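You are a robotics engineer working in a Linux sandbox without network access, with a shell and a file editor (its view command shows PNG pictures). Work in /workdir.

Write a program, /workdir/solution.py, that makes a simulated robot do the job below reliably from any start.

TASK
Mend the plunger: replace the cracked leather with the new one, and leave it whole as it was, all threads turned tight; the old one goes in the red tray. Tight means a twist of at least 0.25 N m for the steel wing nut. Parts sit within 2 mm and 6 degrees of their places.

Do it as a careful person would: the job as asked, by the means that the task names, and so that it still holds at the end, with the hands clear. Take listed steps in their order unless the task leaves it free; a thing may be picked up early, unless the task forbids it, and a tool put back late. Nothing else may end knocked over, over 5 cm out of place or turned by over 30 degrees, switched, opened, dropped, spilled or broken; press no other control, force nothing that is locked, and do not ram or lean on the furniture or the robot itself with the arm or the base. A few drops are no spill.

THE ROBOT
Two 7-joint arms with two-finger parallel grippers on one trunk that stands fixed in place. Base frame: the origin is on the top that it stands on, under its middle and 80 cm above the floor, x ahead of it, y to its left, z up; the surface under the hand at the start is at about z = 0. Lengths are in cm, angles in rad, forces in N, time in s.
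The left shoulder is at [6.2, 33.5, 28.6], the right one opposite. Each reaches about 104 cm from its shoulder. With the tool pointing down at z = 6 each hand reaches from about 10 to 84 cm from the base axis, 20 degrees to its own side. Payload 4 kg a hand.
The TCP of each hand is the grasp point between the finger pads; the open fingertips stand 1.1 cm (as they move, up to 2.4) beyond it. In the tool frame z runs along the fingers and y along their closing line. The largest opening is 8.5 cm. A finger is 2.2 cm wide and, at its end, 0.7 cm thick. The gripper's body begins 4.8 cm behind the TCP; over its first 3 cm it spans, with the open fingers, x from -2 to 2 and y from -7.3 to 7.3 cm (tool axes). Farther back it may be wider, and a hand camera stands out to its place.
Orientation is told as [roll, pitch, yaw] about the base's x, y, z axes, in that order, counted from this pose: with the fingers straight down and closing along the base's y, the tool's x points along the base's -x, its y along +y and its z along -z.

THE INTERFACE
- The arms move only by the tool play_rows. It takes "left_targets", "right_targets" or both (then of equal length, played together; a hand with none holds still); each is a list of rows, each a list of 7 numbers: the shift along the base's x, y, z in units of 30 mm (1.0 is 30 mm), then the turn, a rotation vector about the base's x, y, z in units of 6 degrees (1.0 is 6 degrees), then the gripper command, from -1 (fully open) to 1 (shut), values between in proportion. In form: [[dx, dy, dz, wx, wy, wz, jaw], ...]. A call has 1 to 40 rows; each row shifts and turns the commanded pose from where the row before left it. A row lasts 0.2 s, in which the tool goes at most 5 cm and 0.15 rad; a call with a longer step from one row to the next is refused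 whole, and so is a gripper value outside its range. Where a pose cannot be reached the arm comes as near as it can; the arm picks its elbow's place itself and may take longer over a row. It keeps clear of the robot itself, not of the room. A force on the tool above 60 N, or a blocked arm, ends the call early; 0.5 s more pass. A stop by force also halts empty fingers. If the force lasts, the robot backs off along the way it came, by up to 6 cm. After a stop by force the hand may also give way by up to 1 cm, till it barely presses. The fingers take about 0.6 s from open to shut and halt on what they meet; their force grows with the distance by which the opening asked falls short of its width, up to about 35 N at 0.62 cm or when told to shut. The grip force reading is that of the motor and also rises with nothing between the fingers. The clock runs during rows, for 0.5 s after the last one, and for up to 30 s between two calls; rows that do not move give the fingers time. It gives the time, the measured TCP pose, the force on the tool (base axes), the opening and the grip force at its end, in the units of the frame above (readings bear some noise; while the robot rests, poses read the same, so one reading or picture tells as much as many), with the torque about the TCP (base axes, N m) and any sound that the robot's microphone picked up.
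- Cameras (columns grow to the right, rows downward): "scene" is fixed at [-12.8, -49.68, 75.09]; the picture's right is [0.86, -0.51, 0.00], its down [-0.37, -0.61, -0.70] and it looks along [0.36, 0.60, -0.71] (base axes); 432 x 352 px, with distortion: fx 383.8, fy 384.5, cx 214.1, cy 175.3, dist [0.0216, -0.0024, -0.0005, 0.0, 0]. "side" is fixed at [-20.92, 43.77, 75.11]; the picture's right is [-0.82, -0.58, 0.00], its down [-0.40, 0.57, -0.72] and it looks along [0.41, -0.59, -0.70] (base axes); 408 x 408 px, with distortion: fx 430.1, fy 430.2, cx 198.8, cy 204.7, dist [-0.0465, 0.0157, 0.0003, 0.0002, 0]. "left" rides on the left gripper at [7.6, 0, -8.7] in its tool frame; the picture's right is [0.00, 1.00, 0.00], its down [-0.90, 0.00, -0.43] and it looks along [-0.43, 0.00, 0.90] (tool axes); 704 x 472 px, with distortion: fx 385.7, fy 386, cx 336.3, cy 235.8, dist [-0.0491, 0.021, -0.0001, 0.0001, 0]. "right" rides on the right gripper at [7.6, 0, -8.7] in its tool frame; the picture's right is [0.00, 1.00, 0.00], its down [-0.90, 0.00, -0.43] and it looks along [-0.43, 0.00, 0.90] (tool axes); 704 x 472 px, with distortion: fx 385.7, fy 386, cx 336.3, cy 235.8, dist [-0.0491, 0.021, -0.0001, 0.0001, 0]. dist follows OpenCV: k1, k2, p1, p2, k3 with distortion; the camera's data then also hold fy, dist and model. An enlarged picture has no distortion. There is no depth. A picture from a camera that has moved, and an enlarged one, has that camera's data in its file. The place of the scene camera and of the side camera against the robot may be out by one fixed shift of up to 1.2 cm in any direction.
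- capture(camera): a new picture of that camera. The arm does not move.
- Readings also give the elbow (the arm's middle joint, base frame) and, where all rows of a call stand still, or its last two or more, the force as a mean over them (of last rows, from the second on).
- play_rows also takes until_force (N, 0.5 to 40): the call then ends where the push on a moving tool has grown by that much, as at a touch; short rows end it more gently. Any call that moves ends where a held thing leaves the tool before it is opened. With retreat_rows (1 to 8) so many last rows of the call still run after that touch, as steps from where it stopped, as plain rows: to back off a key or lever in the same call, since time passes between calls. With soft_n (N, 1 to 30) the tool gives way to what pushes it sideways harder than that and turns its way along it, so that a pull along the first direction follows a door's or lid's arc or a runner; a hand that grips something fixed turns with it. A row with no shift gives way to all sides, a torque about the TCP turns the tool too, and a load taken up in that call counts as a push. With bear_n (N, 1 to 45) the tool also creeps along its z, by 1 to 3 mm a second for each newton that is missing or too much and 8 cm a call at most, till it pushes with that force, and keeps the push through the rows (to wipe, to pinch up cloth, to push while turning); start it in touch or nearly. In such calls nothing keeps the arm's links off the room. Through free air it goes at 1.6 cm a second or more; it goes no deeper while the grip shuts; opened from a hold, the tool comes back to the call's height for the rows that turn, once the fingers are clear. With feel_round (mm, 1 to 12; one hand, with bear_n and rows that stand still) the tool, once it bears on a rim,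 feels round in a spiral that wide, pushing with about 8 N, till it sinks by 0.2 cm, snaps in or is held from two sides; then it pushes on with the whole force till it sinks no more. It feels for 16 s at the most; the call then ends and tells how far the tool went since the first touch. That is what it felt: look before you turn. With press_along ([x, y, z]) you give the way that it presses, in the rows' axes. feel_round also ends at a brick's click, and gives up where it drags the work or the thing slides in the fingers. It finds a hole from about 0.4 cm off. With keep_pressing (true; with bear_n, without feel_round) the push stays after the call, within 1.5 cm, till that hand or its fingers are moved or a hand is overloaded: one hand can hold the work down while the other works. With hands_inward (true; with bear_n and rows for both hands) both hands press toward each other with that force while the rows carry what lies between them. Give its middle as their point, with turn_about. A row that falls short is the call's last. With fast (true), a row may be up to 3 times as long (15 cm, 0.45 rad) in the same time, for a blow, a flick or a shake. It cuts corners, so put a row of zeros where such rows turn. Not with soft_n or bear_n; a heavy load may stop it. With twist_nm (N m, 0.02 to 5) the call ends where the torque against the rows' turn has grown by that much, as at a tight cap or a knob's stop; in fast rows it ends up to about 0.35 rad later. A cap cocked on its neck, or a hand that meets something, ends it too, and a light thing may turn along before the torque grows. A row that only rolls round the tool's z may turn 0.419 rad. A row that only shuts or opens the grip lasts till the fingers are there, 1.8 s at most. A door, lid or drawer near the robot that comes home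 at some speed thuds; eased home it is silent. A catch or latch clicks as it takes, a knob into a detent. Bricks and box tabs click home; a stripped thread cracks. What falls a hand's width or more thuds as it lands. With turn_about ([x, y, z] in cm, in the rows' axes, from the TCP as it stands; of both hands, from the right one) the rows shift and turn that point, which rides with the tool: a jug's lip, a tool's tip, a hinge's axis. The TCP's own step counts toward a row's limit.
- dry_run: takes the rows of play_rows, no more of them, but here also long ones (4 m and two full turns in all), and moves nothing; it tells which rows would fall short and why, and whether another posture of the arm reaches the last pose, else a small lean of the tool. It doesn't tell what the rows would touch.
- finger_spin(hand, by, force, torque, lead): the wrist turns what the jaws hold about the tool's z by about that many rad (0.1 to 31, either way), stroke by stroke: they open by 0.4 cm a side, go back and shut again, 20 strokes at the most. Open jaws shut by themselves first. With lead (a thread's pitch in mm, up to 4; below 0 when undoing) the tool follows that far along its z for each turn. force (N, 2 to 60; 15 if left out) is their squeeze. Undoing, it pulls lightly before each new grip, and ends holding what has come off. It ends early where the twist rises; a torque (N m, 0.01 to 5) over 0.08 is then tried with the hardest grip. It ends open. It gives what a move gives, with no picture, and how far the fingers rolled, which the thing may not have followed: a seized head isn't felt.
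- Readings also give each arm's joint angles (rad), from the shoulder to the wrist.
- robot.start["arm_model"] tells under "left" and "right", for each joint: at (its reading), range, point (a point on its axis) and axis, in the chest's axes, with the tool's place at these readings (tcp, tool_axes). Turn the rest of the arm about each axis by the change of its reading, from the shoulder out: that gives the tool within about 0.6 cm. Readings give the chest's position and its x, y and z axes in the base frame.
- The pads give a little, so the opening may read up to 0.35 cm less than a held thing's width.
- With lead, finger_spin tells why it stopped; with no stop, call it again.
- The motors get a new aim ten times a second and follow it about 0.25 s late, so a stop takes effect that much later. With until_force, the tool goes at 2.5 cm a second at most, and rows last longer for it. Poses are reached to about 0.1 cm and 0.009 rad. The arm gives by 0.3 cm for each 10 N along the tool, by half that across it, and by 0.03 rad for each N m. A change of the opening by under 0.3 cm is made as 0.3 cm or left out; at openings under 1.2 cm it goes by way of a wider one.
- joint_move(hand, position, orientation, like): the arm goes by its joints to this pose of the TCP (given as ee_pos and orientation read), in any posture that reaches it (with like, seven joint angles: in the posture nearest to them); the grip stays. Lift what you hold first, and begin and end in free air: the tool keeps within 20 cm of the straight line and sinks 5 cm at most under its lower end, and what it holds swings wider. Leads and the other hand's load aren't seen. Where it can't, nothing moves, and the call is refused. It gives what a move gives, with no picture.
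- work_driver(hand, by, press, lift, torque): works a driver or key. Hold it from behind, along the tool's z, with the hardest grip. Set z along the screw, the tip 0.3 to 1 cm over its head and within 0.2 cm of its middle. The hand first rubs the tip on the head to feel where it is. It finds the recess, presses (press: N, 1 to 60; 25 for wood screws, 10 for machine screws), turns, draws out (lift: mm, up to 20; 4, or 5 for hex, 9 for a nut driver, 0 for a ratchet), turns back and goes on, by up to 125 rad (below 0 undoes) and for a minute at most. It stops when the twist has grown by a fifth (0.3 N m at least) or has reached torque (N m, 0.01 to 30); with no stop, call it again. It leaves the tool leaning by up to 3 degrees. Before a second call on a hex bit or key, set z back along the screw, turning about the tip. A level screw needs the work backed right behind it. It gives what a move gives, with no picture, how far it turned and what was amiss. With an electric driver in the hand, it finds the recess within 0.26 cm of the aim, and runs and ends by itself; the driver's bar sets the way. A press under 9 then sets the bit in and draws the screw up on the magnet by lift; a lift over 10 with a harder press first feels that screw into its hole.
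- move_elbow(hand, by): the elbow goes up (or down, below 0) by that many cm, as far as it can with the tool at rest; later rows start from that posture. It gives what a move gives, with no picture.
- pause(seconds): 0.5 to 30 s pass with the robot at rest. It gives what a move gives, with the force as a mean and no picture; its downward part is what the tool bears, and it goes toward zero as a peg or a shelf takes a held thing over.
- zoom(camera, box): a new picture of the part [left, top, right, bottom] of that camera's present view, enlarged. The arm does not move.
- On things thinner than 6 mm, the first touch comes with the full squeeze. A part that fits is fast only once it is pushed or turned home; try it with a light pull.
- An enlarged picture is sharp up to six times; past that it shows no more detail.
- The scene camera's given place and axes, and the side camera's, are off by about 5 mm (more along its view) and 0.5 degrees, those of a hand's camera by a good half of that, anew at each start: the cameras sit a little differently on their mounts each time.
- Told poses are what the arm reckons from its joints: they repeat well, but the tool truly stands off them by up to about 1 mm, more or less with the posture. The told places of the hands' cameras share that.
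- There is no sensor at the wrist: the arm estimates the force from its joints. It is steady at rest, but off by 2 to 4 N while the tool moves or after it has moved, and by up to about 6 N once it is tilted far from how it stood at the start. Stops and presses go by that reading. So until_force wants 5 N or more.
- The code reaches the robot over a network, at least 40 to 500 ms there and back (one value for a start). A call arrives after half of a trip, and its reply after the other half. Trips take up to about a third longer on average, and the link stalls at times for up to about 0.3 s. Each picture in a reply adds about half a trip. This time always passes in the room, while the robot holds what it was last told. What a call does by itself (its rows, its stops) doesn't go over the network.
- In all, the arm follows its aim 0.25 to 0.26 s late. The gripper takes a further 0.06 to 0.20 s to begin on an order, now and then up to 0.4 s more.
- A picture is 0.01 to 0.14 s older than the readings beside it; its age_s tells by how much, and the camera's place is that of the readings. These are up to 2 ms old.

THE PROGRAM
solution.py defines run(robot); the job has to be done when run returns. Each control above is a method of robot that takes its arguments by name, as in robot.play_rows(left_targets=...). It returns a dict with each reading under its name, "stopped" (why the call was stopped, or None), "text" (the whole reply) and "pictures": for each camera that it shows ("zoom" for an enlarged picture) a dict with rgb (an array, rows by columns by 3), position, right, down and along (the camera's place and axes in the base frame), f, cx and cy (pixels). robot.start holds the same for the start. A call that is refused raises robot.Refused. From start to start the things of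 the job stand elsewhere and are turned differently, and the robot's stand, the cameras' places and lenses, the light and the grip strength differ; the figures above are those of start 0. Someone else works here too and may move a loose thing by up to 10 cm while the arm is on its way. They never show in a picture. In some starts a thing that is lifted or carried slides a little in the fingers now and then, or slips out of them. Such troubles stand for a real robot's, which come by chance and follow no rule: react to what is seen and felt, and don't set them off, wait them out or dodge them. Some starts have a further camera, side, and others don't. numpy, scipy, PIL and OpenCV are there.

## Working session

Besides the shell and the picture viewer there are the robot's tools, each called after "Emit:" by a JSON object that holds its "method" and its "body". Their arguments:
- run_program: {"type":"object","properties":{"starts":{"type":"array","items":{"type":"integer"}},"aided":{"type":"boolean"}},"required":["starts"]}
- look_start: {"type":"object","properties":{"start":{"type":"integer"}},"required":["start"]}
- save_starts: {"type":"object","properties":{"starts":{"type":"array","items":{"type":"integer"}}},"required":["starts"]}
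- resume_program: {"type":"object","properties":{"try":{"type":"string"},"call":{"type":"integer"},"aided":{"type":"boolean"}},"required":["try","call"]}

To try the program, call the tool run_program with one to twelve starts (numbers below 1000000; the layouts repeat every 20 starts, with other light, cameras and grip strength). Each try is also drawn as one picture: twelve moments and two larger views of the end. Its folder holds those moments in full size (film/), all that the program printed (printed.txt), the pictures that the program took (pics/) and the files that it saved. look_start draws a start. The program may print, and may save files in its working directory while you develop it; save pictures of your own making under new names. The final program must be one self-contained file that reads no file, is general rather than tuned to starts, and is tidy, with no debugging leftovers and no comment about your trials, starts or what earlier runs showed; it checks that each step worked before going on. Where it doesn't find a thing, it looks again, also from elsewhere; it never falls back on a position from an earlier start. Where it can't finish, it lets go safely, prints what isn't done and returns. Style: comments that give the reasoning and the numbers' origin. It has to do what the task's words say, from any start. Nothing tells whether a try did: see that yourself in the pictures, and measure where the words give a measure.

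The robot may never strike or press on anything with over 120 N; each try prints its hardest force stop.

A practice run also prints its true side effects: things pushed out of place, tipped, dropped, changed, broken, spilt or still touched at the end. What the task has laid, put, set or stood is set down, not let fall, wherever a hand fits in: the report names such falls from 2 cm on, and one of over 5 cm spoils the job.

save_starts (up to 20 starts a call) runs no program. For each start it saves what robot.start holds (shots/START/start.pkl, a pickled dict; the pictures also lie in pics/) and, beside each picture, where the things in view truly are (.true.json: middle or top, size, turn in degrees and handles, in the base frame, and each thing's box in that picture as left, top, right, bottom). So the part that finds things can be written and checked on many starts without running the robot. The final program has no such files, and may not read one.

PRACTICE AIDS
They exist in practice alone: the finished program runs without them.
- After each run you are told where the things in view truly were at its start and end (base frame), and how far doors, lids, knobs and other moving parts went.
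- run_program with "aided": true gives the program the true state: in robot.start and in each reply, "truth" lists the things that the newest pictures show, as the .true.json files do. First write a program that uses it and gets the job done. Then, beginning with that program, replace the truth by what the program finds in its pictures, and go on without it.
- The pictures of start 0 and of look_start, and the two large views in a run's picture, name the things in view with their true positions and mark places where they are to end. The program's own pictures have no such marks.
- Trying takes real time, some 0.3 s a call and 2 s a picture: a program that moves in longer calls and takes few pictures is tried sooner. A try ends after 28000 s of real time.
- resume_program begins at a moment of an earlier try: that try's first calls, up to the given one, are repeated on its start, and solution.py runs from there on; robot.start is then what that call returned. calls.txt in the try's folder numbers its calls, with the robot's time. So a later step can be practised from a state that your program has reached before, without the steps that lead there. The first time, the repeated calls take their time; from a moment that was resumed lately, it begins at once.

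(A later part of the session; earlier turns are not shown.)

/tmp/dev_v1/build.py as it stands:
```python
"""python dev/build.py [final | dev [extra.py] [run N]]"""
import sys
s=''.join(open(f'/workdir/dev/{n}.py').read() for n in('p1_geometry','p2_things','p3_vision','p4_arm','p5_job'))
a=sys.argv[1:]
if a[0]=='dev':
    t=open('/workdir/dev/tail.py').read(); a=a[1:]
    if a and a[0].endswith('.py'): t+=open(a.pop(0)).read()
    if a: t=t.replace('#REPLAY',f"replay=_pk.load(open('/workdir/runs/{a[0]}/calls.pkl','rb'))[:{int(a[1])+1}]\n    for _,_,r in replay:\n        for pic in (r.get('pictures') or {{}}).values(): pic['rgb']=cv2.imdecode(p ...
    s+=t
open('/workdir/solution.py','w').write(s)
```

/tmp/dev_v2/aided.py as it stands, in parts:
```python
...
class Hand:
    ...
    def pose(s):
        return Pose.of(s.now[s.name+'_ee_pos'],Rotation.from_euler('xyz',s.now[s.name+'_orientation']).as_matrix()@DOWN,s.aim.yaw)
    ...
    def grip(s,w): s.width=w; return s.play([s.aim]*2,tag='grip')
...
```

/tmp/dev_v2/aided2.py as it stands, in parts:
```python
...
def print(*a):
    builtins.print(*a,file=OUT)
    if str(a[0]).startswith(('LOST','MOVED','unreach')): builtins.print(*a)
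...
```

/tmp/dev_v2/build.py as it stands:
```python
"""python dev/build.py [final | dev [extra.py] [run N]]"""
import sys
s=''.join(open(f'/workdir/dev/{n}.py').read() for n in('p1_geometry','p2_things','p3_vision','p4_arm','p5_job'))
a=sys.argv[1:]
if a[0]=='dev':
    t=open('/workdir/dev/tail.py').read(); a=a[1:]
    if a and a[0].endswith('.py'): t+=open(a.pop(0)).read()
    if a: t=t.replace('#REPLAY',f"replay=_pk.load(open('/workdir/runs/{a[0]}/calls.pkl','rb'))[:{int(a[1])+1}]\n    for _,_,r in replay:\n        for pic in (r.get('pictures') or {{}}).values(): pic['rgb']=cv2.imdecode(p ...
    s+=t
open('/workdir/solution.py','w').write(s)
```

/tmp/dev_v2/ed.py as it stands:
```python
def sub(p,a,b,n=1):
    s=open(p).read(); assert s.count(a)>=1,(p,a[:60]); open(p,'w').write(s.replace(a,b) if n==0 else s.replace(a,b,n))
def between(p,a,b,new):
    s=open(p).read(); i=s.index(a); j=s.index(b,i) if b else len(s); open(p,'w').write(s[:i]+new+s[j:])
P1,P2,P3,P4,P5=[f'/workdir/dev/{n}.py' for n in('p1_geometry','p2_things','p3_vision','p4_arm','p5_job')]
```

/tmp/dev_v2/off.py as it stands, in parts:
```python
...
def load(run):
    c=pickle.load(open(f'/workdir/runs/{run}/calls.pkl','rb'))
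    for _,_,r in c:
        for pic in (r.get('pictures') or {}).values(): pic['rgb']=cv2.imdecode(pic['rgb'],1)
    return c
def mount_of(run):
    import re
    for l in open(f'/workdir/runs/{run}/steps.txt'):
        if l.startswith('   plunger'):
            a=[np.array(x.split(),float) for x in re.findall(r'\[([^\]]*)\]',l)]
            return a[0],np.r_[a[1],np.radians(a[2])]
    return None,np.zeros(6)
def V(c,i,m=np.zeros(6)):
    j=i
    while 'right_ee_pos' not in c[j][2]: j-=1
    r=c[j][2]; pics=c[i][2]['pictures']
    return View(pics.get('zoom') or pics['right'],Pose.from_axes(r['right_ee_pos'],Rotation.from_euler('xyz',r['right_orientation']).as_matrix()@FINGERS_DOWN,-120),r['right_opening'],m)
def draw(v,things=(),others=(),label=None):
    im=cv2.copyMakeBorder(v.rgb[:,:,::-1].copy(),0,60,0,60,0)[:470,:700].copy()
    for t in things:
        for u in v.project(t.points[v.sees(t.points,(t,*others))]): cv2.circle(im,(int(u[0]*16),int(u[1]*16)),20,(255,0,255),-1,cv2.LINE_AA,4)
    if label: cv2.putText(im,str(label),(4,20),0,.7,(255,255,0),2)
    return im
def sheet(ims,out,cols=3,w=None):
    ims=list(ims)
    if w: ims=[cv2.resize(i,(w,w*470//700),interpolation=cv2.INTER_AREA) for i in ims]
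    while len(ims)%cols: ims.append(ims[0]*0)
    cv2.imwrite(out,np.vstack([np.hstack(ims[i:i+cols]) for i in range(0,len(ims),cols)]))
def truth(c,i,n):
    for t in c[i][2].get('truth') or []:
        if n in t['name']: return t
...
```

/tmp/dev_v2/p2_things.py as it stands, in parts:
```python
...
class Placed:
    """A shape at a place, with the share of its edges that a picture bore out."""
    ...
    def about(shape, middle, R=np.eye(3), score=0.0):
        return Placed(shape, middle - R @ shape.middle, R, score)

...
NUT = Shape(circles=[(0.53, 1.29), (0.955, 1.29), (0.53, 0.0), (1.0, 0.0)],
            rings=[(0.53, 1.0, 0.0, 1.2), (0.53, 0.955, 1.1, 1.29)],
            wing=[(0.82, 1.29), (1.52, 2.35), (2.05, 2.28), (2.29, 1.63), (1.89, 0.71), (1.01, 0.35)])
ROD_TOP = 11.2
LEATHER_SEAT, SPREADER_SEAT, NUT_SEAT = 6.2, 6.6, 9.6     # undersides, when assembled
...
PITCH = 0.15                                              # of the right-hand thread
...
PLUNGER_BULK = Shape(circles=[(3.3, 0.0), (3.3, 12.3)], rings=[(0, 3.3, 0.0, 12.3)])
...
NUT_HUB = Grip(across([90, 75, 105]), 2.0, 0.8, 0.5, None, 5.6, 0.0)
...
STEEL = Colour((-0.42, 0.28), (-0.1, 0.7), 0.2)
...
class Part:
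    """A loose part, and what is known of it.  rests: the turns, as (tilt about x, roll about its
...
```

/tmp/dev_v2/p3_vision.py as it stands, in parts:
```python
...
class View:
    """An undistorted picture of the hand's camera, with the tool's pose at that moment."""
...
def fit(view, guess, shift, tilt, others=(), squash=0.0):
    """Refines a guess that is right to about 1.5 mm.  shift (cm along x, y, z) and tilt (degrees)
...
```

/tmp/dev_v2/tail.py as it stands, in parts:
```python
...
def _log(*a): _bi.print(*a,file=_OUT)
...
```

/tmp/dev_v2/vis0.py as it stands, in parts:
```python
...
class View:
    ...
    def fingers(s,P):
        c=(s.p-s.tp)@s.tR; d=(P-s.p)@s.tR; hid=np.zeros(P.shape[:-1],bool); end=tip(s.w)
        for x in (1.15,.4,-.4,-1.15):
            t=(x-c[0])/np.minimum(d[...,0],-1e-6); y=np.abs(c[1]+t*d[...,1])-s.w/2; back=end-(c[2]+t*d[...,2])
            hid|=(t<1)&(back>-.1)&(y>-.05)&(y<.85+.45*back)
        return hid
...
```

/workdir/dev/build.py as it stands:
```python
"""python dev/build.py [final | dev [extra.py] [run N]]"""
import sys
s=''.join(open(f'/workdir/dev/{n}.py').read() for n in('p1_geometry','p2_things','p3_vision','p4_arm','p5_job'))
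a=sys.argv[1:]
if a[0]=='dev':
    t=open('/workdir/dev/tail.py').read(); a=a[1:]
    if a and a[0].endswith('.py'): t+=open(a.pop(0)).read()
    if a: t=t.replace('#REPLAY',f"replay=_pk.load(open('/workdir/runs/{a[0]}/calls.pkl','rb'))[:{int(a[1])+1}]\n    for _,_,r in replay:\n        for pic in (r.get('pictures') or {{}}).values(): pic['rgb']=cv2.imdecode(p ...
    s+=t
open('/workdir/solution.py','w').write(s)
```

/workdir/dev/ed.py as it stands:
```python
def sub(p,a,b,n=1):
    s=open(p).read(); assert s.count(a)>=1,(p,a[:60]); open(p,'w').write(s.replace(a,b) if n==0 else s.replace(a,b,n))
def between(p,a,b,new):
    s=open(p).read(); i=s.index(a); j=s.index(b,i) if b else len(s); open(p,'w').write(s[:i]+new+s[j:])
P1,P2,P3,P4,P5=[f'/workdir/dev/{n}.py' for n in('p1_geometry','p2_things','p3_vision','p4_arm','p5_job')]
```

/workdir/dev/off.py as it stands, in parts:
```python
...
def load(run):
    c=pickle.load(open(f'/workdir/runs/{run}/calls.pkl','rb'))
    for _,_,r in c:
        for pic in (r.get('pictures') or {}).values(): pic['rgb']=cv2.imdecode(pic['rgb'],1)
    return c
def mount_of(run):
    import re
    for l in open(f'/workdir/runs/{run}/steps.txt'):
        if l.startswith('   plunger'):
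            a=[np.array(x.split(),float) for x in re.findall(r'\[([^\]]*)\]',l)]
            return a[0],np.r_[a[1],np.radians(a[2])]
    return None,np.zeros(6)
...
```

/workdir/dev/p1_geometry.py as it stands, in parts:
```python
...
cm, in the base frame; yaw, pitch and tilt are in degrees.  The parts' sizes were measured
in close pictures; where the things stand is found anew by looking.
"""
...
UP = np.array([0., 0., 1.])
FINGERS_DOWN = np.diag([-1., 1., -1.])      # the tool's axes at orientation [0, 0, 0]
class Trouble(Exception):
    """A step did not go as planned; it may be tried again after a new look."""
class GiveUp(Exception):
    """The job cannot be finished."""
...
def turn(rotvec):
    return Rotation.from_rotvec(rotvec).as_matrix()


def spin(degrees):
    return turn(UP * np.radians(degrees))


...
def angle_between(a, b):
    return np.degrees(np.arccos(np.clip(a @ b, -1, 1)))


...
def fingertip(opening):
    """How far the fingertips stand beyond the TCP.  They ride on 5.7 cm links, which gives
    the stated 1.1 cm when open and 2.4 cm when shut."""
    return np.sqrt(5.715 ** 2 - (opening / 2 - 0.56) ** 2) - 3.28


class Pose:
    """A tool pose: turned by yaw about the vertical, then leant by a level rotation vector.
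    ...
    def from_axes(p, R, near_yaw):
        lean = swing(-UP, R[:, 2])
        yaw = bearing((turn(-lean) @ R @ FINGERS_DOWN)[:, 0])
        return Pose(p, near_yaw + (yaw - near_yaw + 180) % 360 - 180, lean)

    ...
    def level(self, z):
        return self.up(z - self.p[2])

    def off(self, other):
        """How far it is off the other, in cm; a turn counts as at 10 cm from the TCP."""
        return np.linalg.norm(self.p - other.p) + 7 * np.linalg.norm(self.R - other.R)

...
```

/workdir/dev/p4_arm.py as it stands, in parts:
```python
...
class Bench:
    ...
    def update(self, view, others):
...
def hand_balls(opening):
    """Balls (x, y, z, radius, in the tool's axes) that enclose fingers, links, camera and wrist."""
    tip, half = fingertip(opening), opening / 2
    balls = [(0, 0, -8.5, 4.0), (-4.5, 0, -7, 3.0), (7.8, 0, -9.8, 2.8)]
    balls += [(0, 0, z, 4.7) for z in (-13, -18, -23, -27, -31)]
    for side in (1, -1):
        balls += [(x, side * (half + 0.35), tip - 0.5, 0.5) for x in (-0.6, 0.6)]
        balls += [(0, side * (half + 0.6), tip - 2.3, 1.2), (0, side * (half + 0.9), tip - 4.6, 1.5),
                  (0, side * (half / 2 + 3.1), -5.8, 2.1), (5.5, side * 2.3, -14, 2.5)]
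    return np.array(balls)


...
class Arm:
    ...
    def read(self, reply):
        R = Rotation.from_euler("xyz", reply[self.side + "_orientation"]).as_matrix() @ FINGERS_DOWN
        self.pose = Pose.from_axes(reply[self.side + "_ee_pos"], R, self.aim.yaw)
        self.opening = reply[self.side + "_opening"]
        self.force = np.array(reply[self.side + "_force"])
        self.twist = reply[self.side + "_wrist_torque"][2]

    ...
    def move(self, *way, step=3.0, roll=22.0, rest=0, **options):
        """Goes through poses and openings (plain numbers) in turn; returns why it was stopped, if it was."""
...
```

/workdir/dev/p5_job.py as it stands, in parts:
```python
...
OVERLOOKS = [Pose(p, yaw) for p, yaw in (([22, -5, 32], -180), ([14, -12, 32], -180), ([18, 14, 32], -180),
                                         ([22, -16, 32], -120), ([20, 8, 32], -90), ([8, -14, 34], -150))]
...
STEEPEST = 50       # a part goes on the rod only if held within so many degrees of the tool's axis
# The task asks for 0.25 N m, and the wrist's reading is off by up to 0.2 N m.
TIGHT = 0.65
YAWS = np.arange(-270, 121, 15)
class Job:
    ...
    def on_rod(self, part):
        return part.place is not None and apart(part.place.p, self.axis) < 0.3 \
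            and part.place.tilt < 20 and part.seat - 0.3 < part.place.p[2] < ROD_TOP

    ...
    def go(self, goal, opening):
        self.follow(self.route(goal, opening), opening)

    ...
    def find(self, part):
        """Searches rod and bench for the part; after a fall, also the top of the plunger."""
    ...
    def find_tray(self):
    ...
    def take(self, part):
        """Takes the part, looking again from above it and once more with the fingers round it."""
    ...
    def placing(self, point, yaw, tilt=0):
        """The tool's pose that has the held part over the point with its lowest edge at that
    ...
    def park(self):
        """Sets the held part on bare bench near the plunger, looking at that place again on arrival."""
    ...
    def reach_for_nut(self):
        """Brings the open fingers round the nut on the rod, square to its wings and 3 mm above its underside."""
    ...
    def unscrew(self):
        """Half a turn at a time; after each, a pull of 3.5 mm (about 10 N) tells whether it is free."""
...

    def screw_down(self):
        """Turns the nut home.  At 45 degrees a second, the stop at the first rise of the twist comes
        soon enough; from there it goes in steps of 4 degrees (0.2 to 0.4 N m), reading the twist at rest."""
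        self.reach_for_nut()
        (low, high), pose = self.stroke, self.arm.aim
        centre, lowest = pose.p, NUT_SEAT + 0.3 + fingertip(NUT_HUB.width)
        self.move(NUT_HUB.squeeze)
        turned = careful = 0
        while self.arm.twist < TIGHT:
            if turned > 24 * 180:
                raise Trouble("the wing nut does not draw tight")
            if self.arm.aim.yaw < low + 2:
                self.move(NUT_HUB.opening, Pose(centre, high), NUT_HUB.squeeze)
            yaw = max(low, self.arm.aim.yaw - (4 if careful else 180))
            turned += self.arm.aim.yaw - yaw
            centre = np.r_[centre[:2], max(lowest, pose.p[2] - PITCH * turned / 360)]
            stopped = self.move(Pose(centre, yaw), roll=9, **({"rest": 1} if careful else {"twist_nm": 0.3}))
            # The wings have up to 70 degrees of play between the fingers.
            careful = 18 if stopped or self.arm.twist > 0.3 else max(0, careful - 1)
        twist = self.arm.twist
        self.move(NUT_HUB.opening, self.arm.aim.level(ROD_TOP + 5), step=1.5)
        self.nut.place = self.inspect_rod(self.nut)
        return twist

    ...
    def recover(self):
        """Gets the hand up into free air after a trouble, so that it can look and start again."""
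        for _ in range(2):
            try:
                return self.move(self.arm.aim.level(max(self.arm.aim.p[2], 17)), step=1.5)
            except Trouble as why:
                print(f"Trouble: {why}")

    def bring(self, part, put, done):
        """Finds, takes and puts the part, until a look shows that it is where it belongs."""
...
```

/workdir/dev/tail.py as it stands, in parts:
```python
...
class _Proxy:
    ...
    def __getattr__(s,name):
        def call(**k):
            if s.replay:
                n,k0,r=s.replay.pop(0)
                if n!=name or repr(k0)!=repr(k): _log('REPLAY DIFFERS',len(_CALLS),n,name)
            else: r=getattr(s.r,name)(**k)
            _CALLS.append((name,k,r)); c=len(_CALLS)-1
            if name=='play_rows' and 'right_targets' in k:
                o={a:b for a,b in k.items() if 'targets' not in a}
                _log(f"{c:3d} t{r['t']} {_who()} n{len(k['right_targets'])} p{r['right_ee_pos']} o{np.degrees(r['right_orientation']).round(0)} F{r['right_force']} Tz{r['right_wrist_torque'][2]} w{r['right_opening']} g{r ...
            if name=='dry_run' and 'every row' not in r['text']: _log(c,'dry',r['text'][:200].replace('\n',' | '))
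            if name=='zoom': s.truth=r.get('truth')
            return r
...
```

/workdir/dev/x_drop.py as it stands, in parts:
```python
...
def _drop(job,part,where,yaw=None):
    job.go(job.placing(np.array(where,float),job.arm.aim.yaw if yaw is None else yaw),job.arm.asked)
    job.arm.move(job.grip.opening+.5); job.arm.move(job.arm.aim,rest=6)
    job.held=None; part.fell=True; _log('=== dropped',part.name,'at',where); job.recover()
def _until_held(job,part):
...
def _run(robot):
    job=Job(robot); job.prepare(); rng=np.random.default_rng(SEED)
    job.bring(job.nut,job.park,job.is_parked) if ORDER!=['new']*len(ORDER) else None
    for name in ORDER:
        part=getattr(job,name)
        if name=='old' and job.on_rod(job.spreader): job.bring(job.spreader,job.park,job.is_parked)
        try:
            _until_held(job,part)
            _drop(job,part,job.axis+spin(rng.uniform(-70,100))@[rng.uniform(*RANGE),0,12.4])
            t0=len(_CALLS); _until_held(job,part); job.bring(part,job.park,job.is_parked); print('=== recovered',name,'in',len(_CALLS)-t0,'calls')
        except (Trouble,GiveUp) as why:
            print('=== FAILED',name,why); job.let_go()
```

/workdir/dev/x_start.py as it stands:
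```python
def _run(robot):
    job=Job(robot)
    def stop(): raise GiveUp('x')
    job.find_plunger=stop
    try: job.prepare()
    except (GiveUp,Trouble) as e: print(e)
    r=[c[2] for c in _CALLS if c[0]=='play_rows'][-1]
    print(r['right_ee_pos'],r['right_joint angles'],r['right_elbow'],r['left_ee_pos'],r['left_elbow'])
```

View /workdir/runs/018_start17/film.png

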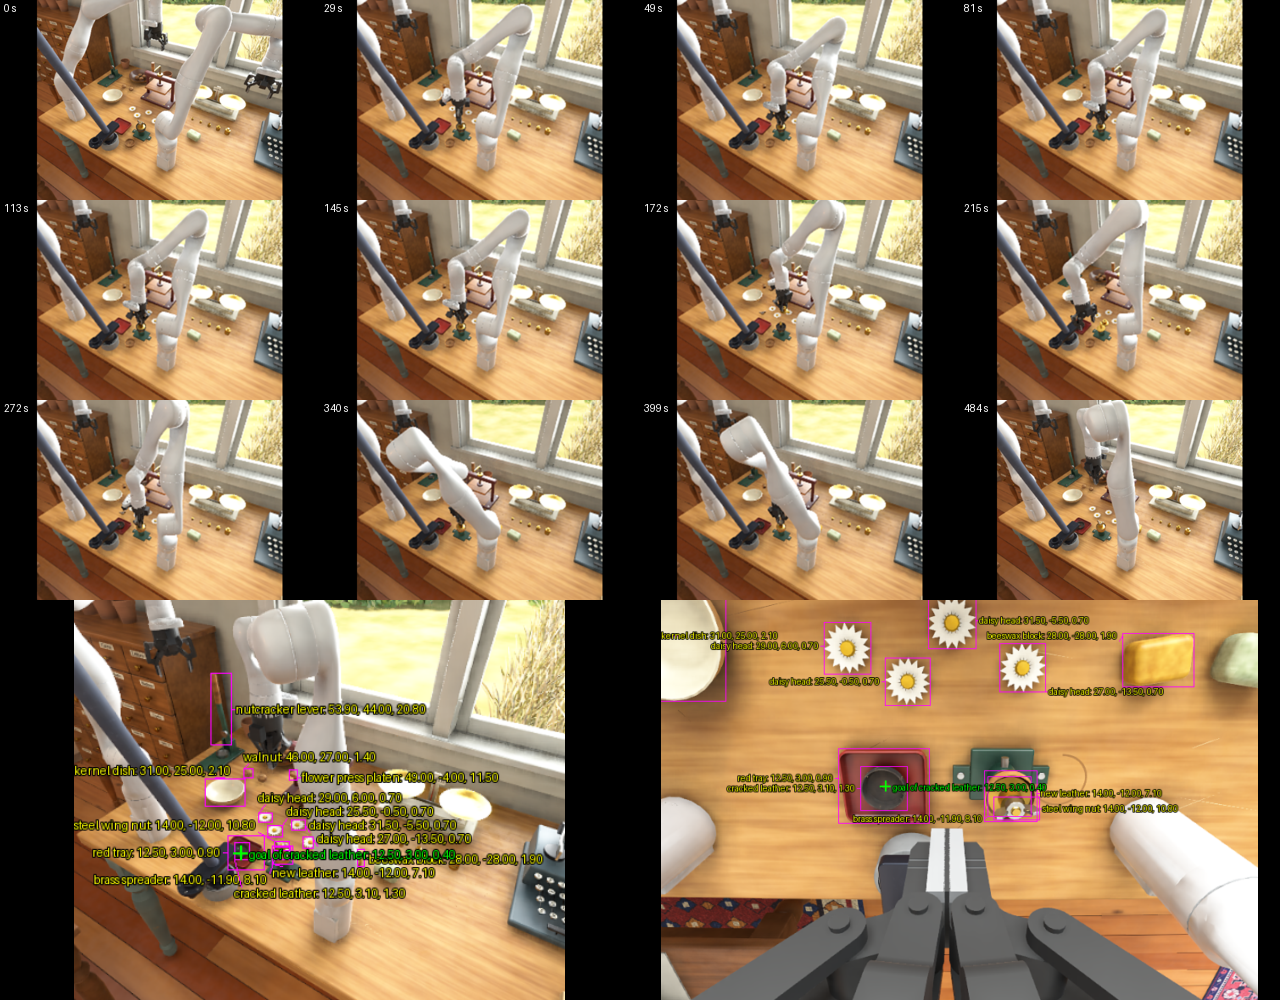

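```bash
cd /workdir && python - <<'E'
exec(open('dev/ed.py').read())
sub(P4,'''        balls += [(0, side * (half + 0.6), tip - 2.3, 1.2), (0, side * (half + 0.9), tip - 4.6, 1.5),
                  (0, side * (half / 2 + 3.1), -5.8, 2.1), (5.5, side * 2.3, -14, 2.5)]''','''        balls += [(0, side * (half + 0.6), tip - 2.3, 1.2), (0, side * (half + 0.7), tip - 4.3, 1.4),
                  (0, side * (half + 2.0), tip - 5.1, 1.4), (0, side * (half / 2 + 3.1), -6.3, 2.1),
                  (5.5, side * 2.3, -14, 2.5)]''')
sub(P5,'''# The task asks for 0.25 N m, and the wrist's reading is off by up to 0.2 N m.
TIGHT = 0.65''','''# The task asks for 0.25 N m, and the wrist's reading strays by up to 0.25 N m from its zero.
TIGHT = 0.55''')
between(P5,'''    def screw_down(self):''','''        self.move(NUT_HUB.opening, self.arm.aim.level(ROD_TOP + 5), step=1.5)''','''    def screw_down(self):
        """Turns the nut home.  At 45 degrees a second, the stop at the first rise of the twist comes
        soon enough; from there it goes in steps of 3 degrees (up to 0.3 N m), reading the twist at rest."""
        self.reach_for_nut()
        (low, high), pose, idle = self.stroke, self.arm.aim, [self.arm.twist]
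        centre, lowest = pose.p, NUT_SEAT + 0.3 + fingertip(NUT_HUB.width)
        turned = careful = twist = 0
        while twist < TIGHT:
            if turned > 24 * 180:
                raise Trouble("the wing nut does not draw tight")
            if turned == 0 or self.arm.aim.yaw < low + 2:
                self.move(NUT_HUB.opening, Pose(centre, high if turned else pose.yaw), NUT_HUB.squeeze)
                idle.append(self.arm.twist)         # with no load yet: the reading's zero
            yaw = max(low, self.arm.aim.yaw - (3 if careful else 180))
            turned += max(1, self.arm.aim.yaw - yaw)
            centre = np.r_[centre[:2], max(lowest, pose.p[2] - PITCH * turned / 360)]
            stopped = self.move(Pose(centre, yaw), roll=9, **({"rest": 1} if careful else {"twist_nm": 0.3}))
            twist = self.arm.twist - np.median(idle)
            # The wings have up to 70 degrees of play between the fingers.
            careful = 24 if stopped or twist > 0.3 else max(0, careful - 1)
''')
E
cat > dev/x_resume.py <<'E'

def _resume(robot,run,yaw):
    import re
    first=_pk.load(open(f'/workdir/runs/{run}/calls.pkl','rb'))[0][2]
    for pic in first['pictures'].values(): pic['rgb']=cv2.imdecode(pic['rgb'],1)
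    now=robot.start; robot.start=first; job=Job(robot); robot.start=now
    job.arm.aim=Pose([0,0,0],yaw); job.arm.read(now); job.arm.aim=job.arm.pose; job.arm.asked=job.arm.opening
    for l in open(f'/workdir/runs/{run}/steps.txt'):
        if l.startswith('   plunger'):
            a=[np.array(x.split(),float) for x in re.findall(r'\[([^\]]*)\]',l)]
            job.axis,job.arm.mount=a[0],np.r_[a[1],np.radians(a[2])]; job.stroke=eval(l[l.rindex('('):]); _log(l.rstrip())
    # the bench as first seen
    c=_pk.load(open(f'/workdir/runs/{run}/calls.pkl','rb'))
    for i,(n,k,r) in enumerate(c[:30]):
        if 'right_ee_pos' in r: last=r
        if n=='zoom' and k['box'][2]-k['box'][0]>690:
            pic=r['pictures']['zoom']; pic['rgb']=cv2.imdecode(pic['rgb'],1)
            job.bench.update(View(pic,Pose.from_axes(last['right_ee_pos'],Rotation.from_euler('xyz',last['right_orientation']).as_matrix()@FINGERS_DOWN,-180),last['right_opening'],job.arm.mount),[Placed(PLUNGER_BULK,job.axis)])
    for part in (job.old,job.spreader): part.place=Placed(part.shape,job.axis+UP*part.seat)
    job.recover(); job.go(OVERLOOKS[0],0.0); job.find_tray(); job.find(job.new)
    return job
def _drop(job,part,where,yaw=None,tilt=0):
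    job.go(job.placing(np.array(where,float),job.arm.aim.yaw if yaw is None else yaw,tilt),job.arm.asked)
    job.arm.move(job.grip.opening+.5); job.arm.move(job.arm.aim,rest=6)
    job.held=None; part.fell=True; _log('=== dropped',part.name,'at',where); job.recover()
def _until_held(job,part,tries=10):
    for _ in range(tries):
        try:
            if job.held:
                if angle_between(job.in_hand.axis,-UP)<STEEPEST or part is job.old: return
                job.park()
            if part.place is None: job.find(part)
            job.unscrew() if part is job.nut and job.on_rod(part) else job.take(part)
        except Trouble as why:
            print('Trouble:',why); part.misses+=job.held is None; job.recover()
    raise GiveUp('test')
def _drops(job,order,seed,lo,hi):
    rng=np.random.default_rng(seed)
    for name in order:
        part=getattr(job,name)
        if name=='old' and job.on_rod(job.spreader): job.bring(job.spreader,job.park,job.is_parked)
        _until_held(job,part)
        _drop(job,part,job.axis+spin(rng.uniform(-70,100))@[rng.uniform(lo,hi),0,12.4])
        t0=len(_CALLS); _until_held(job,part); print('=== recovered',name,'in',len(_CALLS)-t0,'calls')
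        if order.count(name)!=len(order): job.bring(part,job.park,job.is_parked)
E
grep -n "^11[5-9]\|^12[0-2]" runs/015_start1/steps.txt | cut -c1-200
```

```text
86:115 t252.5 set_down<park n1 p[22.01, 1.4, 6.84] o[ -0.  17. -45.] F[0.0, -0.5, -0.1] Tz-0.06 w4.6 g32.9   
87:116 t255.9 set_down<park n12 p[22.02, 1.34, 2.44] o[ -0.  17. -45.] F[0.1, -0.3, -0.4] Tz-0.01 w4.6 g32.9 {'until_force': 6} stopped in row 12 (right hand): the force on the tool changed by as mu 
88:117 t258.5 release<set_down n7 p[22.01, 1.36, 11.03] o[ -0.  17. -45.] F[-2.7, -1.0, -1.9] Tz-0.14 w6.24 g0.1   
89:119    inspect_rod wing nut None best 0.09 TRUE [22.5, 1.4, 0.9] yaw -135.0 tilt 90
90:120    fallen? wing nut [22.5  1.5  1. ] mid[22.5   1.39  1.  ] tilt 89.6 yaw 45 score 0.71 best 0.72 TRUE [22.5, 1.4, 0.9] yaw -135.0 tilt 90
```

```bash
cd /workdir && (cat dev/x_resume.py; cat <<'E'
def _run(robot):
    job=_resume(robot,'015_start1',-45); job.nut.fell=True
    _until_held(job,job.nut,7); print('=== stood up')
    _drops(job,['nut']*2,2,5,9)
E
) > dev/x.py; python dev/build.py dev dev/x.py
```

```text
(no output)
```

Emit:
{"method": "resume_program", "body": {"try": "runs/015_start1", "call": 117, "aided": true}}

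```text
start 1: the program ran to its end; ended at 390 s after 100 calls; force stops 0; side effects: none; picture: runs/019_start1/film.png
truly, at the start (base frame, cm): new leather middle [2.5, -20.1, 0.9], turned 116.0 degrees; brass spreader middle [14.0, -2.0, 8.1], turned -90.0 degrees; steel wing nut middle [14.0, -2.0, 10.8], turned -90.0 degrees; cracked leather middle [14.0, -2.0, 7.1], turned -90.0 degrees; scrap tray top [12.5, 13.0, 0.4], turned -90.0 degrees; flower press crank middle [43.0, 6.0, 28.4], turned to 0.0 degrees (shut 0.0, open 1800.0); flower press platen middle [49.0, 6.0, 11.5], slid to 0.0 (shut 0.0, open 8.6); olive soap cake middle [28.0, -29.0, 2.0], turned -98.0 degrees; 50 gram weight middle [41.0, -34.0, 1.4], turned -90.0 degrees; daisy head middle [31.5, 4.5, 0.7], turned -10.0 degrees; 20 gram weight middle [41.0, -28.5, 1.0], turned -90.0 degrees; 100 gram weight middle [41.0, -39.5, 1.8], turned -90.0 degrees; 20 gram weight middle [41.0, -23.0, 1.0], turned -90.0 degrees; daisy head middle [29.0, 16.0, 0.7], turned -90.0 degrees; beeswax block middle [28.0, -18.0, 1.9], turned -80.0 degrees; daisy head middle [25.5, 9.5, 0.7], turned -50.0 degrees
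truly, at the end (base frame, cm): new leather middle [2.5, -20.1, 0.9], turned 116.0 degrees; brass spreader middle [14.0, -2.0, 8.1], turned -90.0 degrees; steel wing nut middle [26.9, -8.6, 0.9], turned -88.0 degrees; cracked leather middle [14.0, -2.0, 7.1], turned -90.0 degrees; scrap tray top [12.5, 13.0, 0.4], turned -90.0 degrees; nutcracker lever middle [53.8, 54.0, 20.8], turned to 0.0 degrees (shut 0.0, open 93.0); beeswax block middle [28.0, -18.0, 1.9], turned -80.0 degrees; flower press crank middle [43.0, 6.0, 28.4], turned to 0.0 degrees (shut 0.0, open 1800.0); daisy head middle [28.6, -3.5, 0.7], turned 23.0 degrees; olive soap cake middle [28.0, -29.0, 2.0], turned -98.0 degrees; kernel dish middle [31.0, 35.0, 2.1], turned -90.0 degrees; walnut middle [46.0, 37.0, 1.4], turned 70.0 degrees; red tray middle [12.5, 13.0, 0.9], turned -90.0 degrees; walnut middle [46.0, 30.0, 1.4], turned 110.0 degrees; daisy head middle [25.5, 9.5, 0.7], turned -50.0 degrees; daisy head middle [31.5, 4.5, 0.7], turned -10.0 degrees
truly, parts that move: flower press crank turns from 0 (shut) to 1800 (open) degrees: 0 at the start, 0 to 0 on the way, 0 at the end; flower press platen slides from 0 (shut) to 86 (open) mm: 0 at the start, 0 to 0 on the way, 0 at the end; nutcracker lever turns from 0 (shut) to 93 (open) degrees: 0 at the start, 0 to 0 on the way, 0 at the end
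Trouble: the jaws did not close on the wing nut as they should
Trouble: the wing nut is no longer where it was
Traceback (most recent call last):
  File "solution.py", line 1528, in run
    try: _run(p)
         ~~~~^^^
  File "solution.py", line 1583, in _run
    _until_held(job,job.nut,7); print('=== stood up')
    ~~~~~~~~~~~^^^^^^^^^^^^^^^
  File "solution.py", line 1567, in _until_held
    if part.place is None: job.find(part)
                           ~~~~~~~~^^^^^^
  File "solution.py", line 965, in find
    raise GiveUp(f"the {part.name} is nowhere to be seen")
<run_path>.GiveUp: the wing nut is nowhere to be seen
```

```bash
cd /workdir; cut -c1-230 runs/019_start1/steps.txt | head -120
```

```text
   plunger [14.01 -2.    0.  ] [ 0.07 -0.1  -0.08] [ 0.23 -0.14  0.27] (-200, -20)
  1 t260.8 recover n4 p[21.99, 1.36, 17.03] o[ -0.  17. -45.] F[-1.5, -0.2, -1.7] Tz-0.1 w6.24 g0.0   
  3 t267.8 go n27 p[22.04, -4.97, 31.94] o[  0.   0. 180.] F[-1.0, -1.0, -0.5] Tz-0.14 w0.0 g26.2   
   tray mid[12.35 13.17  1.65] tilt 0.0 yaw 90 score 0.61
6    inspect new leather mid[  2.49 -20.13   0.86] tilt 0.1 yaw -0 score 0.70 best 0.70 TRUE [2.5, -20.1, 0.9] yaw 116.0 tilt 0
8    inspect_rod wing nut None best 0.15 TRUE [22.5, 1.4, 0.9] yaw -135.0 tilt 90
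9    fallen? wing nut [22.5  1.5  1. ] mid[22.47  1.51  1.22] tilt 77.8 yaw 46 score 0.64 best 0.64 TRUE [22.5, 1.4, 0.9] yaw -135.0 tilt 90
   chose of 28 yaw -44 lean [-3. -4.] [4.6]
 11 t285.5 take n28 p[22.45, 1.54, 10.68] o[ -0.  -5. -44.] F[-0.3, -0.4, 0.3] Tz0.04 w6.17 g0.0   
12    inspect wing nut mid[22.48  1.37  1.  ] tilt 89.7 yaw 45 score 0.78 best 0.78 TRUE [22.5, 1.4, 0.9] yaw -135.0 tilt 90
   chose of 6 yaw -135 lean [-11.  11.] [1.7]
 14 t291.1 take n17 p[23.06, 1.49, 10.75] o[   0.  -15. -135.] F[0.7, -1.5, -1.1] Tz-0.18 w3.64 g0.1   
15    inspect wing nut mid[22.56  1.41  1.02] tilt 89.0 yaw 46 score 0.68 best 0.68 TRUE [22.5, 1.4, 0.9] yaw -135.0 tilt 90
 16 t292.8 take n2 p[23.12, 1.56, 7.24] o[   0.  -15. -135.] F[-2.2, -0.1, 1.1] Tz-0.06 w3.64 g0.1   
 17 t295.6 take n10 p[23.12, 1.5, 2.77] o[   0.  -15. -135.] F[-1.3, 0.3, 0.5] Tz-0.05 w3.64 g0.0 {'until_force': 8}  
18    inspect wing nut mid[22.55  1.41  1.  ] tilt 90.1 yaw 45 score 0.78 best 0.78 TRUE [22.5, 1.4, 0.9] yaw -135.0 tilt 90
 19 t297.5 take n1 p[23.11, 1.51, 2.77] o[   0.  -15. -135.] F[-1.1, 0.2, 0.5] Tz-0.04 w1.76 g32.8   
 20 t299.1 lift<take n4 p[23.12, 1.51, 6.75] o[   0.  -15. -135.] F[1.0, -2.4, -1.1] Tz-0.13 w1.76 g32.9   
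21    in hand wing nut mid[22.52  1.34  4.89] tilt 90.3 yaw 44 score 0.75 tool [-0.05 -0.31  1.94] skew 89.9 TRUE [22.5, 1.4, 4.9] yaw -137.0 tilt 90
   chose of 196 yaw -105 lean [ 4. -1.] [array([21.5 , -8.25,  0.  ]), np.float64(-105.0), np.float64(0.0)]
 23 t303.6 hover_over<park n12 p[21.78, -8.44, 13.92] o[   0.    4. -105.] F[0.0, -1.4, -0.4] Tz-0.19 w1.76 g32.9   
 25 t305.5 set_down<park n3 p[21.81, -8.41, 7.35] o[   0.    4. -105.] F[-0.2, 0.4, -0.9] Tz-0.02 w1.76 g32.7   
26    in hand wing nut mid[21.51 -8.28  5.36] tilt 89.9 yaw 74 score 0.78 tool [-0.1  -0.33  1.99] skew 89.6 TRUE [21.5, -8.2, 5.5] yaw -107.0 tilt 89
 27 t307.3 set_down<park n1 p[21.8, -8.41, 7.45] o[   1.    5. -105.] F[-0.1, 1.8, -0.3] Tz-0.09 w1.76 g33.2   
 28 t310.8 set_down<park n12 p[21.81, -8.38, 2.89] o[   1.    5. -105.] F[-0.5, -0.3, -1.4] Tz-0.03 w1.76 g33.1 {'until_force': 6} stopped in row 12 (right hand): the force on the tool changed by as mu 
 29 t313.2 release<set_down n7 p[21.76, -8.6, 11.02] o[   1.    5. -105.] F[1.3, -1.8, 1.0] Tz-0.06 w3.55 g0.0   
30    inspect wing nut mid[21.47 -8.59  0.98] tilt 90.9 yaw 74 score 0.59 best 0.59 TRUE [21.4, -8.5, 0.9] yaw -107.0 tilt 90
   chose of 10 yaw -16 lean [ 3. -1.] [4.6]
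 32 t318.4 take n15 p[20.34, -8.87, 10.37] o[  3.   0. -16.] F[-0.4, -0.7, -0.7] Tz-0.14 w6.17 g0.0   
33    inspect wing nut mid[21.41 -8.49  1.  ] tilt 89.8 yaw 73 score 0.79 best 0.80 TRUE [21.4, -8.5, 0.9] yaw -107.0 tilt 90
 34 t320.2 take n2 p[20.31, -8.53, 6.89] o[  3.   0. -16.] F[-1.3, 1.5, -0.8] Tz-0.21 w6.17 g0.0   
 35 t322.8 take n9 p[20.41, -8.31, 2.42] o[  3.   0. -16.] F[0.6, 1.0, -0.7] Tz-0.14 w6.17 g0.2 {'until_force': 8}  
36    inspect wing nut mid[21.44 -8.48  1.01] tilt 89.4 yaw 73 score 0.80 best 0.81 TRUE [21.4, -8.5, 0.9] yaw -107.0 tilt 90
 37 t325.2 take n1 p[20.46, -8.06, 3.29] o[  3.  -0. -16.] F[0.6, 1.9, 23.7] Tz-0.1 w3.04 g32.5   
 38 t327.7 hold<take n1 p[20.41, -8.12, 3.41] o[  2.  -1. -16.] F[-0.1, 0.5, -0.6] Tz-0.11 w6.24 g0.0   
## Trouble: the jaws did not close on the wing nut as they should
 39 t330.5 recover n10 p[20.47, -8.32, 16.99] o[  3.  -0. -16.] F[0.6, 0.6, 0.0] Tz-0.13 w6.24 g0.1   
41    inspect_rod wing nut None best 0.14 TRUE [26.9, -8.6, 0.9] yaw -88.0 tilt 126
42    inspect wing nut mid[25.91 -8.63  1.59] tilt 9.3 yaw 94 score 0.49 best 0.49 TRUE [26.9, -8.6, 0.9] yaw -88.0 tilt 126
   chose of 52 yaw -85 lean [-5. -0.] [2.0]
 44 t336.7 take n14 p[25.97, -8.5, 11.11] o[  0.  -5. -86.] F[0.2, -1.3, -0.5] Tz-0.03 w5.64 g0.0   
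45    inspect wing nut None best 0.18 TRUE [26.9, -8.6, 0.9] yaw -88.0 tilt 126
## Trouble: the wing nut is no longer where it was
 46 t338.8 recover n4 p[25.94, -8.49, 16.99] o[  0.  -5. -86.] F[-0.1, 0.6, -0.7] Tz-0.18 w5.64 g0.0   
48    inspect_rod wing nut None best 0.13 TRUE [26.9, -8.6, 0.9] yaw -88.0 tilt 126
49    inspect wing nut None best 0.22 TRUE [26.9, -8.6, 0.9] yaw -88.0 tilt 126
50    inspect wing nut None best 0.17 TRUE [26.9, -8.6, 0.9] yaw -88.0 tilt 126
51    inspect wing nut None best 0.17 TRUE [26.9, -8.6, 0.9] yaw -88.0 tilt 126
52    inspect wing nut None best 0.16 TRUE [26.9, -8.6, 0.9] yaw -88.0 tilt 126
 54 t348.4 overlooks<find n21 p[22.04, -5.02, 31.98] o[  0.   0. 180.] F[-0.6, -1.3, -0.5] Tz-0.06 w0.0 g26.5   
56    inspect_rod wing nut None best 0.14 TRUE [26.9, -8.6, 0.9] yaw -88.0 tilt 126
57    inspect wing nut None best 0.18 TRUE [26.9, -8.6, 0.9] yaw -88.0 tilt 126
58    inspect wing nut None best 0.22 TRUE [26.9, -8.6, 0.9] yaw -88.0 tilt 126
59    inspect wing nut None best 0.14 TRUE [26.9, -8.6, 0.9] yaw -88.0 tilt 126
60    inspect wing nut None best 0.17 TRUE [26.9, -8.6, 0.9] yaw -88.0 tilt 126
61    inspect wing nut None best 0.15 TRUE [26.9, -8.6, 0.9] yaw -88.0 tilt 126
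62    inspect wing nut None best 0.18 TRUE [26.9, -8.6, 0.9] yaw -88.0 tilt 126
 64 t356.1 overlooks<find n7 p[13.96, -12.01, 31.95] o[   0.    0. -180.] F[0.0, -1.5, 0.1] Tz-0.13 w0.0 g26.6   
66    inspect_rod wing nut None best 0.15 TRUE [26.9, -8.6, 0.9] yaw -88.0 tilt 126
67    inspect wing nut None best 0.23 TRUE [26.9, -8.6, 0.9] yaw -88.0 tilt 126
68    inspect wing nut None best 0.16 TRUE [26.9, -8.6, 0.9] yaw -88.0 tilt 126
69    inspect wing nut None best 0.23 TRUE [26.9, -8.6, 0.9] yaw -88.0 tilt 126
 71 t363.3 overlooks<find n13 p[17.98, 14.0, 31.99] o[   0.    0. -180.] F[1.3, -1.4, -0.5] Tz-0.15 w0.0 g26.3   
73    inspect_rod wing nut None best 0.12 TRUE [26.9, -8.6, 0.9] yaw -88.0 tilt 126
74    inspect wing nut None best 0.14 TRUE [26.9, -8.6, 0.9] yaw -88.0 tilt 126
75    inspect wing nut None best 0.21 TRUE [26.9, -8.6, 0.9] yaw -88.0 tilt 126
76    inspect wing nut None best 0.19 TRUE [26.9, -8.6, 0.9] yaw -88.0 tilt 126
77    inspect wing nut None best 0.12 TRUE [26.9, -8.6, 0.9] yaw -88.0 tilt 126
 79 t371.6 overlooks<find n15 p[22.03, -16.01, 32.0] o[  -0.    0. -120.] F[1.1, 0.4, 0.4] Tz-0.1 w0.0 g26.3   
81    inspect_rod wing nut None best 0.14 TRUE [26.9, -8.6, 0.9] yaw -88.0 tilt 126
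82    inspect wing nut None best 0.24 TRUE [26.9, -8.6, 0.9] yaw -88.0 tilt 126
83    inspect wing nut None best 0.20 TRUE [26.9, -8.6, 0.9] yaw -88.0 tilt 126
84    inspect wing nut None best 0.12 TRUE [26.9, -8.6, 0.9] yaw -88.0 tilt 126
85    inspect wing nut None best 0.17 TRUE [26.9, -8.6, 0.9] yaw -88.0 tilt 126
 87 t379.1 overlooks<find n13 p[19.97, 8.01, 31.96] o[  0.  -0. -90.] F[-0.3, -1.2, 1.4] Tz-0.12 w0.0 g26.4   
89    inspect_rod wing nut None best 0.12 TRUE [26.9, -8.6, 0.9] yaw -88.0 tilt 126
90    inspect wing nut None best 0.18 TRUE [26.9, -8.6, 0.9] yaw -88.0 tilt 126
91    inspect wing nut None best 0.17 TRUE [26.9, -8.6, 0.9] yaw -88.0 tilt 126
92    inspect wing nut None best 0.19 TRUE [26.9, -8.6, 0.9] yaw -88.0 tilt 126
93    inspect wing nut None best 0.13 TRUE [26.9, -8.6, 0.9] yaw -88.0 tilt 126
 95 t386.7 overlooks<find n13 p[8.02, -13.99, 33.96] o[  -0.    0. -150.] F[1.2, 0.9, -1.2] Tz-0.14 w0.0 g26.3   
97    inspect_rod wing nut None best 0.14 TRUE [26.9, -8.6, 0.9] yaw -88.0 tilt 126
98    inspect wing nut None best 0.23 TRUE [26.9, -8.6, 0.9] yaw -88.0 tilt 126
99    inspect wing nut None best 0.13 TRUE [26.9, -8.6, 0.9] yaw -88.0 tilt 126
100    inspect wing nut None best 0.13 TRUE [26.9, -8.6, 0.9] yaw -88.0 tilt 126
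## Traceback (most recent call last):
  File "solution.py", line 1528, in run
    try: _run(p)
         ~~~~^^^
  File "solution.py", line 1583, in _run
    _until_held(job,job.nut,7); print('=== stood up')
    ~~~~~~~~~~~^^^^^^^^^^^^^^^
  File "solution.py", line 1567, in _until_held
    if part.place is None: job.find(part)
                           ~~~~~~~~^^^^^^
  File "solution.py", line 965, in find
    raise GiveUp(f"the {part.name} is nowhere to be seen")
<run_path>.GiveUp: the wing nut is nowhere to be seen
```

```bash
cd /workdir && cat > dev/t9.py <<'E'
exec(open('dev/off.py').read().split("if __name__")[0])
run='019_start1'; c=load(run); axis,m=mount_of(run)
nut=Part("n",NUT,STEEL,0,[],[])
ims=[]
for i in (12,18,26,30,33,36):
    v=V(c,i,m); t=truth(c,i,'nut'); mid=np.array(t['centre'])+[0,0,.1]
    best=None
    for flip in (0,180):
      for roll in (-20,-10,0,10,20):
        R=spin(t['yaw']+flip)@turn(np.radians([90,0,0]))@spin(roll)
        f=Placed.about(NUT,mid,R)
        for _ in range(3): f=fit(v,f,(.3,.3,.3),8)
        if best is None or f.score>best.score: best=f
    print(i,best.middle,'tilt',best.tilt,'wing slope',90-angle_between(best.R[:,0],UP),'bottom',best.bottom,best.score,t)
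    ims.append(draw(v,[best],label=i))
sheet(ims,'pics/m1.png',3,560)
E
python dev/t9.py
```

```text
12 [22.54  1.31  0.83] tilt 89.78045687158416 wing slope 19.15819552217667 bottom -0.1724310587126613 0.7724269048632895 {'name': 'steel wing nut', 'centre': [22.5, 1.4, 0.9], 'size': [4.6, 2.0, 2.4], 'yaw': -135.0, 'tilt': 90, 'foot_top_z': [-0.8, 2.6]}
18 [22.49  1.35  0.92] tilt 90.08355982451326 wing slope 19.0780511253827 bottom -0.07344122081911775 0.7764755793775239 {'name': 'steel wing nut', 'centre': [22.5, 1.4, 0.9], 'size': [4.6, 2.0, 2.4], 'yaw': -135.0, 'tilt': 90, 'foot_top_z': [-0.8, 2.6]}
26 [21.5  -8.31  5.3 ] tilt 89.76719398091313 wing slope 0.8573949402992582 bottom 4.298397718334218 0.7824748810381899 {'name': 'steel wing nut', 'centre': [21.5, -8.2, 5.5], 'size': [4.6, 2.0, 2.4], 'yaw': -107.0, 'tilt': 89, 'foot_top_z': [4.4, 6.5]}
30 [21.47 -8.52  0.92] tilt 91.33606495356706 wing slope -19.5488394746873 bottom -0.054669783169948194 0.639793248868595 {'name': 'steel wing nut', 'centre': [21.4, -8.5, 0.9], 'size': [4.6, 2.0, 2.4], 'yaw': -107.0, 'tilt': 90, 'foot_top_z': [-0.8, 2.6]}
33 [21.5  -8.5   0.82] tilt 89.8368233702973 wing slope -17.793563202405366 bottom -0.1780861430573909 0.7834398926727485 {'name': 'steel wing nut', 'centre': [21.4, -8.5, 0.9], 'size': [4.6, 2.0, 2.4], 'yaw': -107.0, 'tilt': 90, 'foot_top_z': [-0.8, 2.6]}
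36 [21.52 -8.49  0.91] tilt 89.43147690326293 wing slope -18.413670265230536 bottom -0.09744639200353733 0.802999446202221 {'name': 'steel wing nut', 'centre': [21.4, -8.5, 0.9], 'size': [4.6, 2.0, 2.4], 'yaw': -107.0, 'tilt': 90, 'foot_top_z': [-0.8, 2.6]}
```

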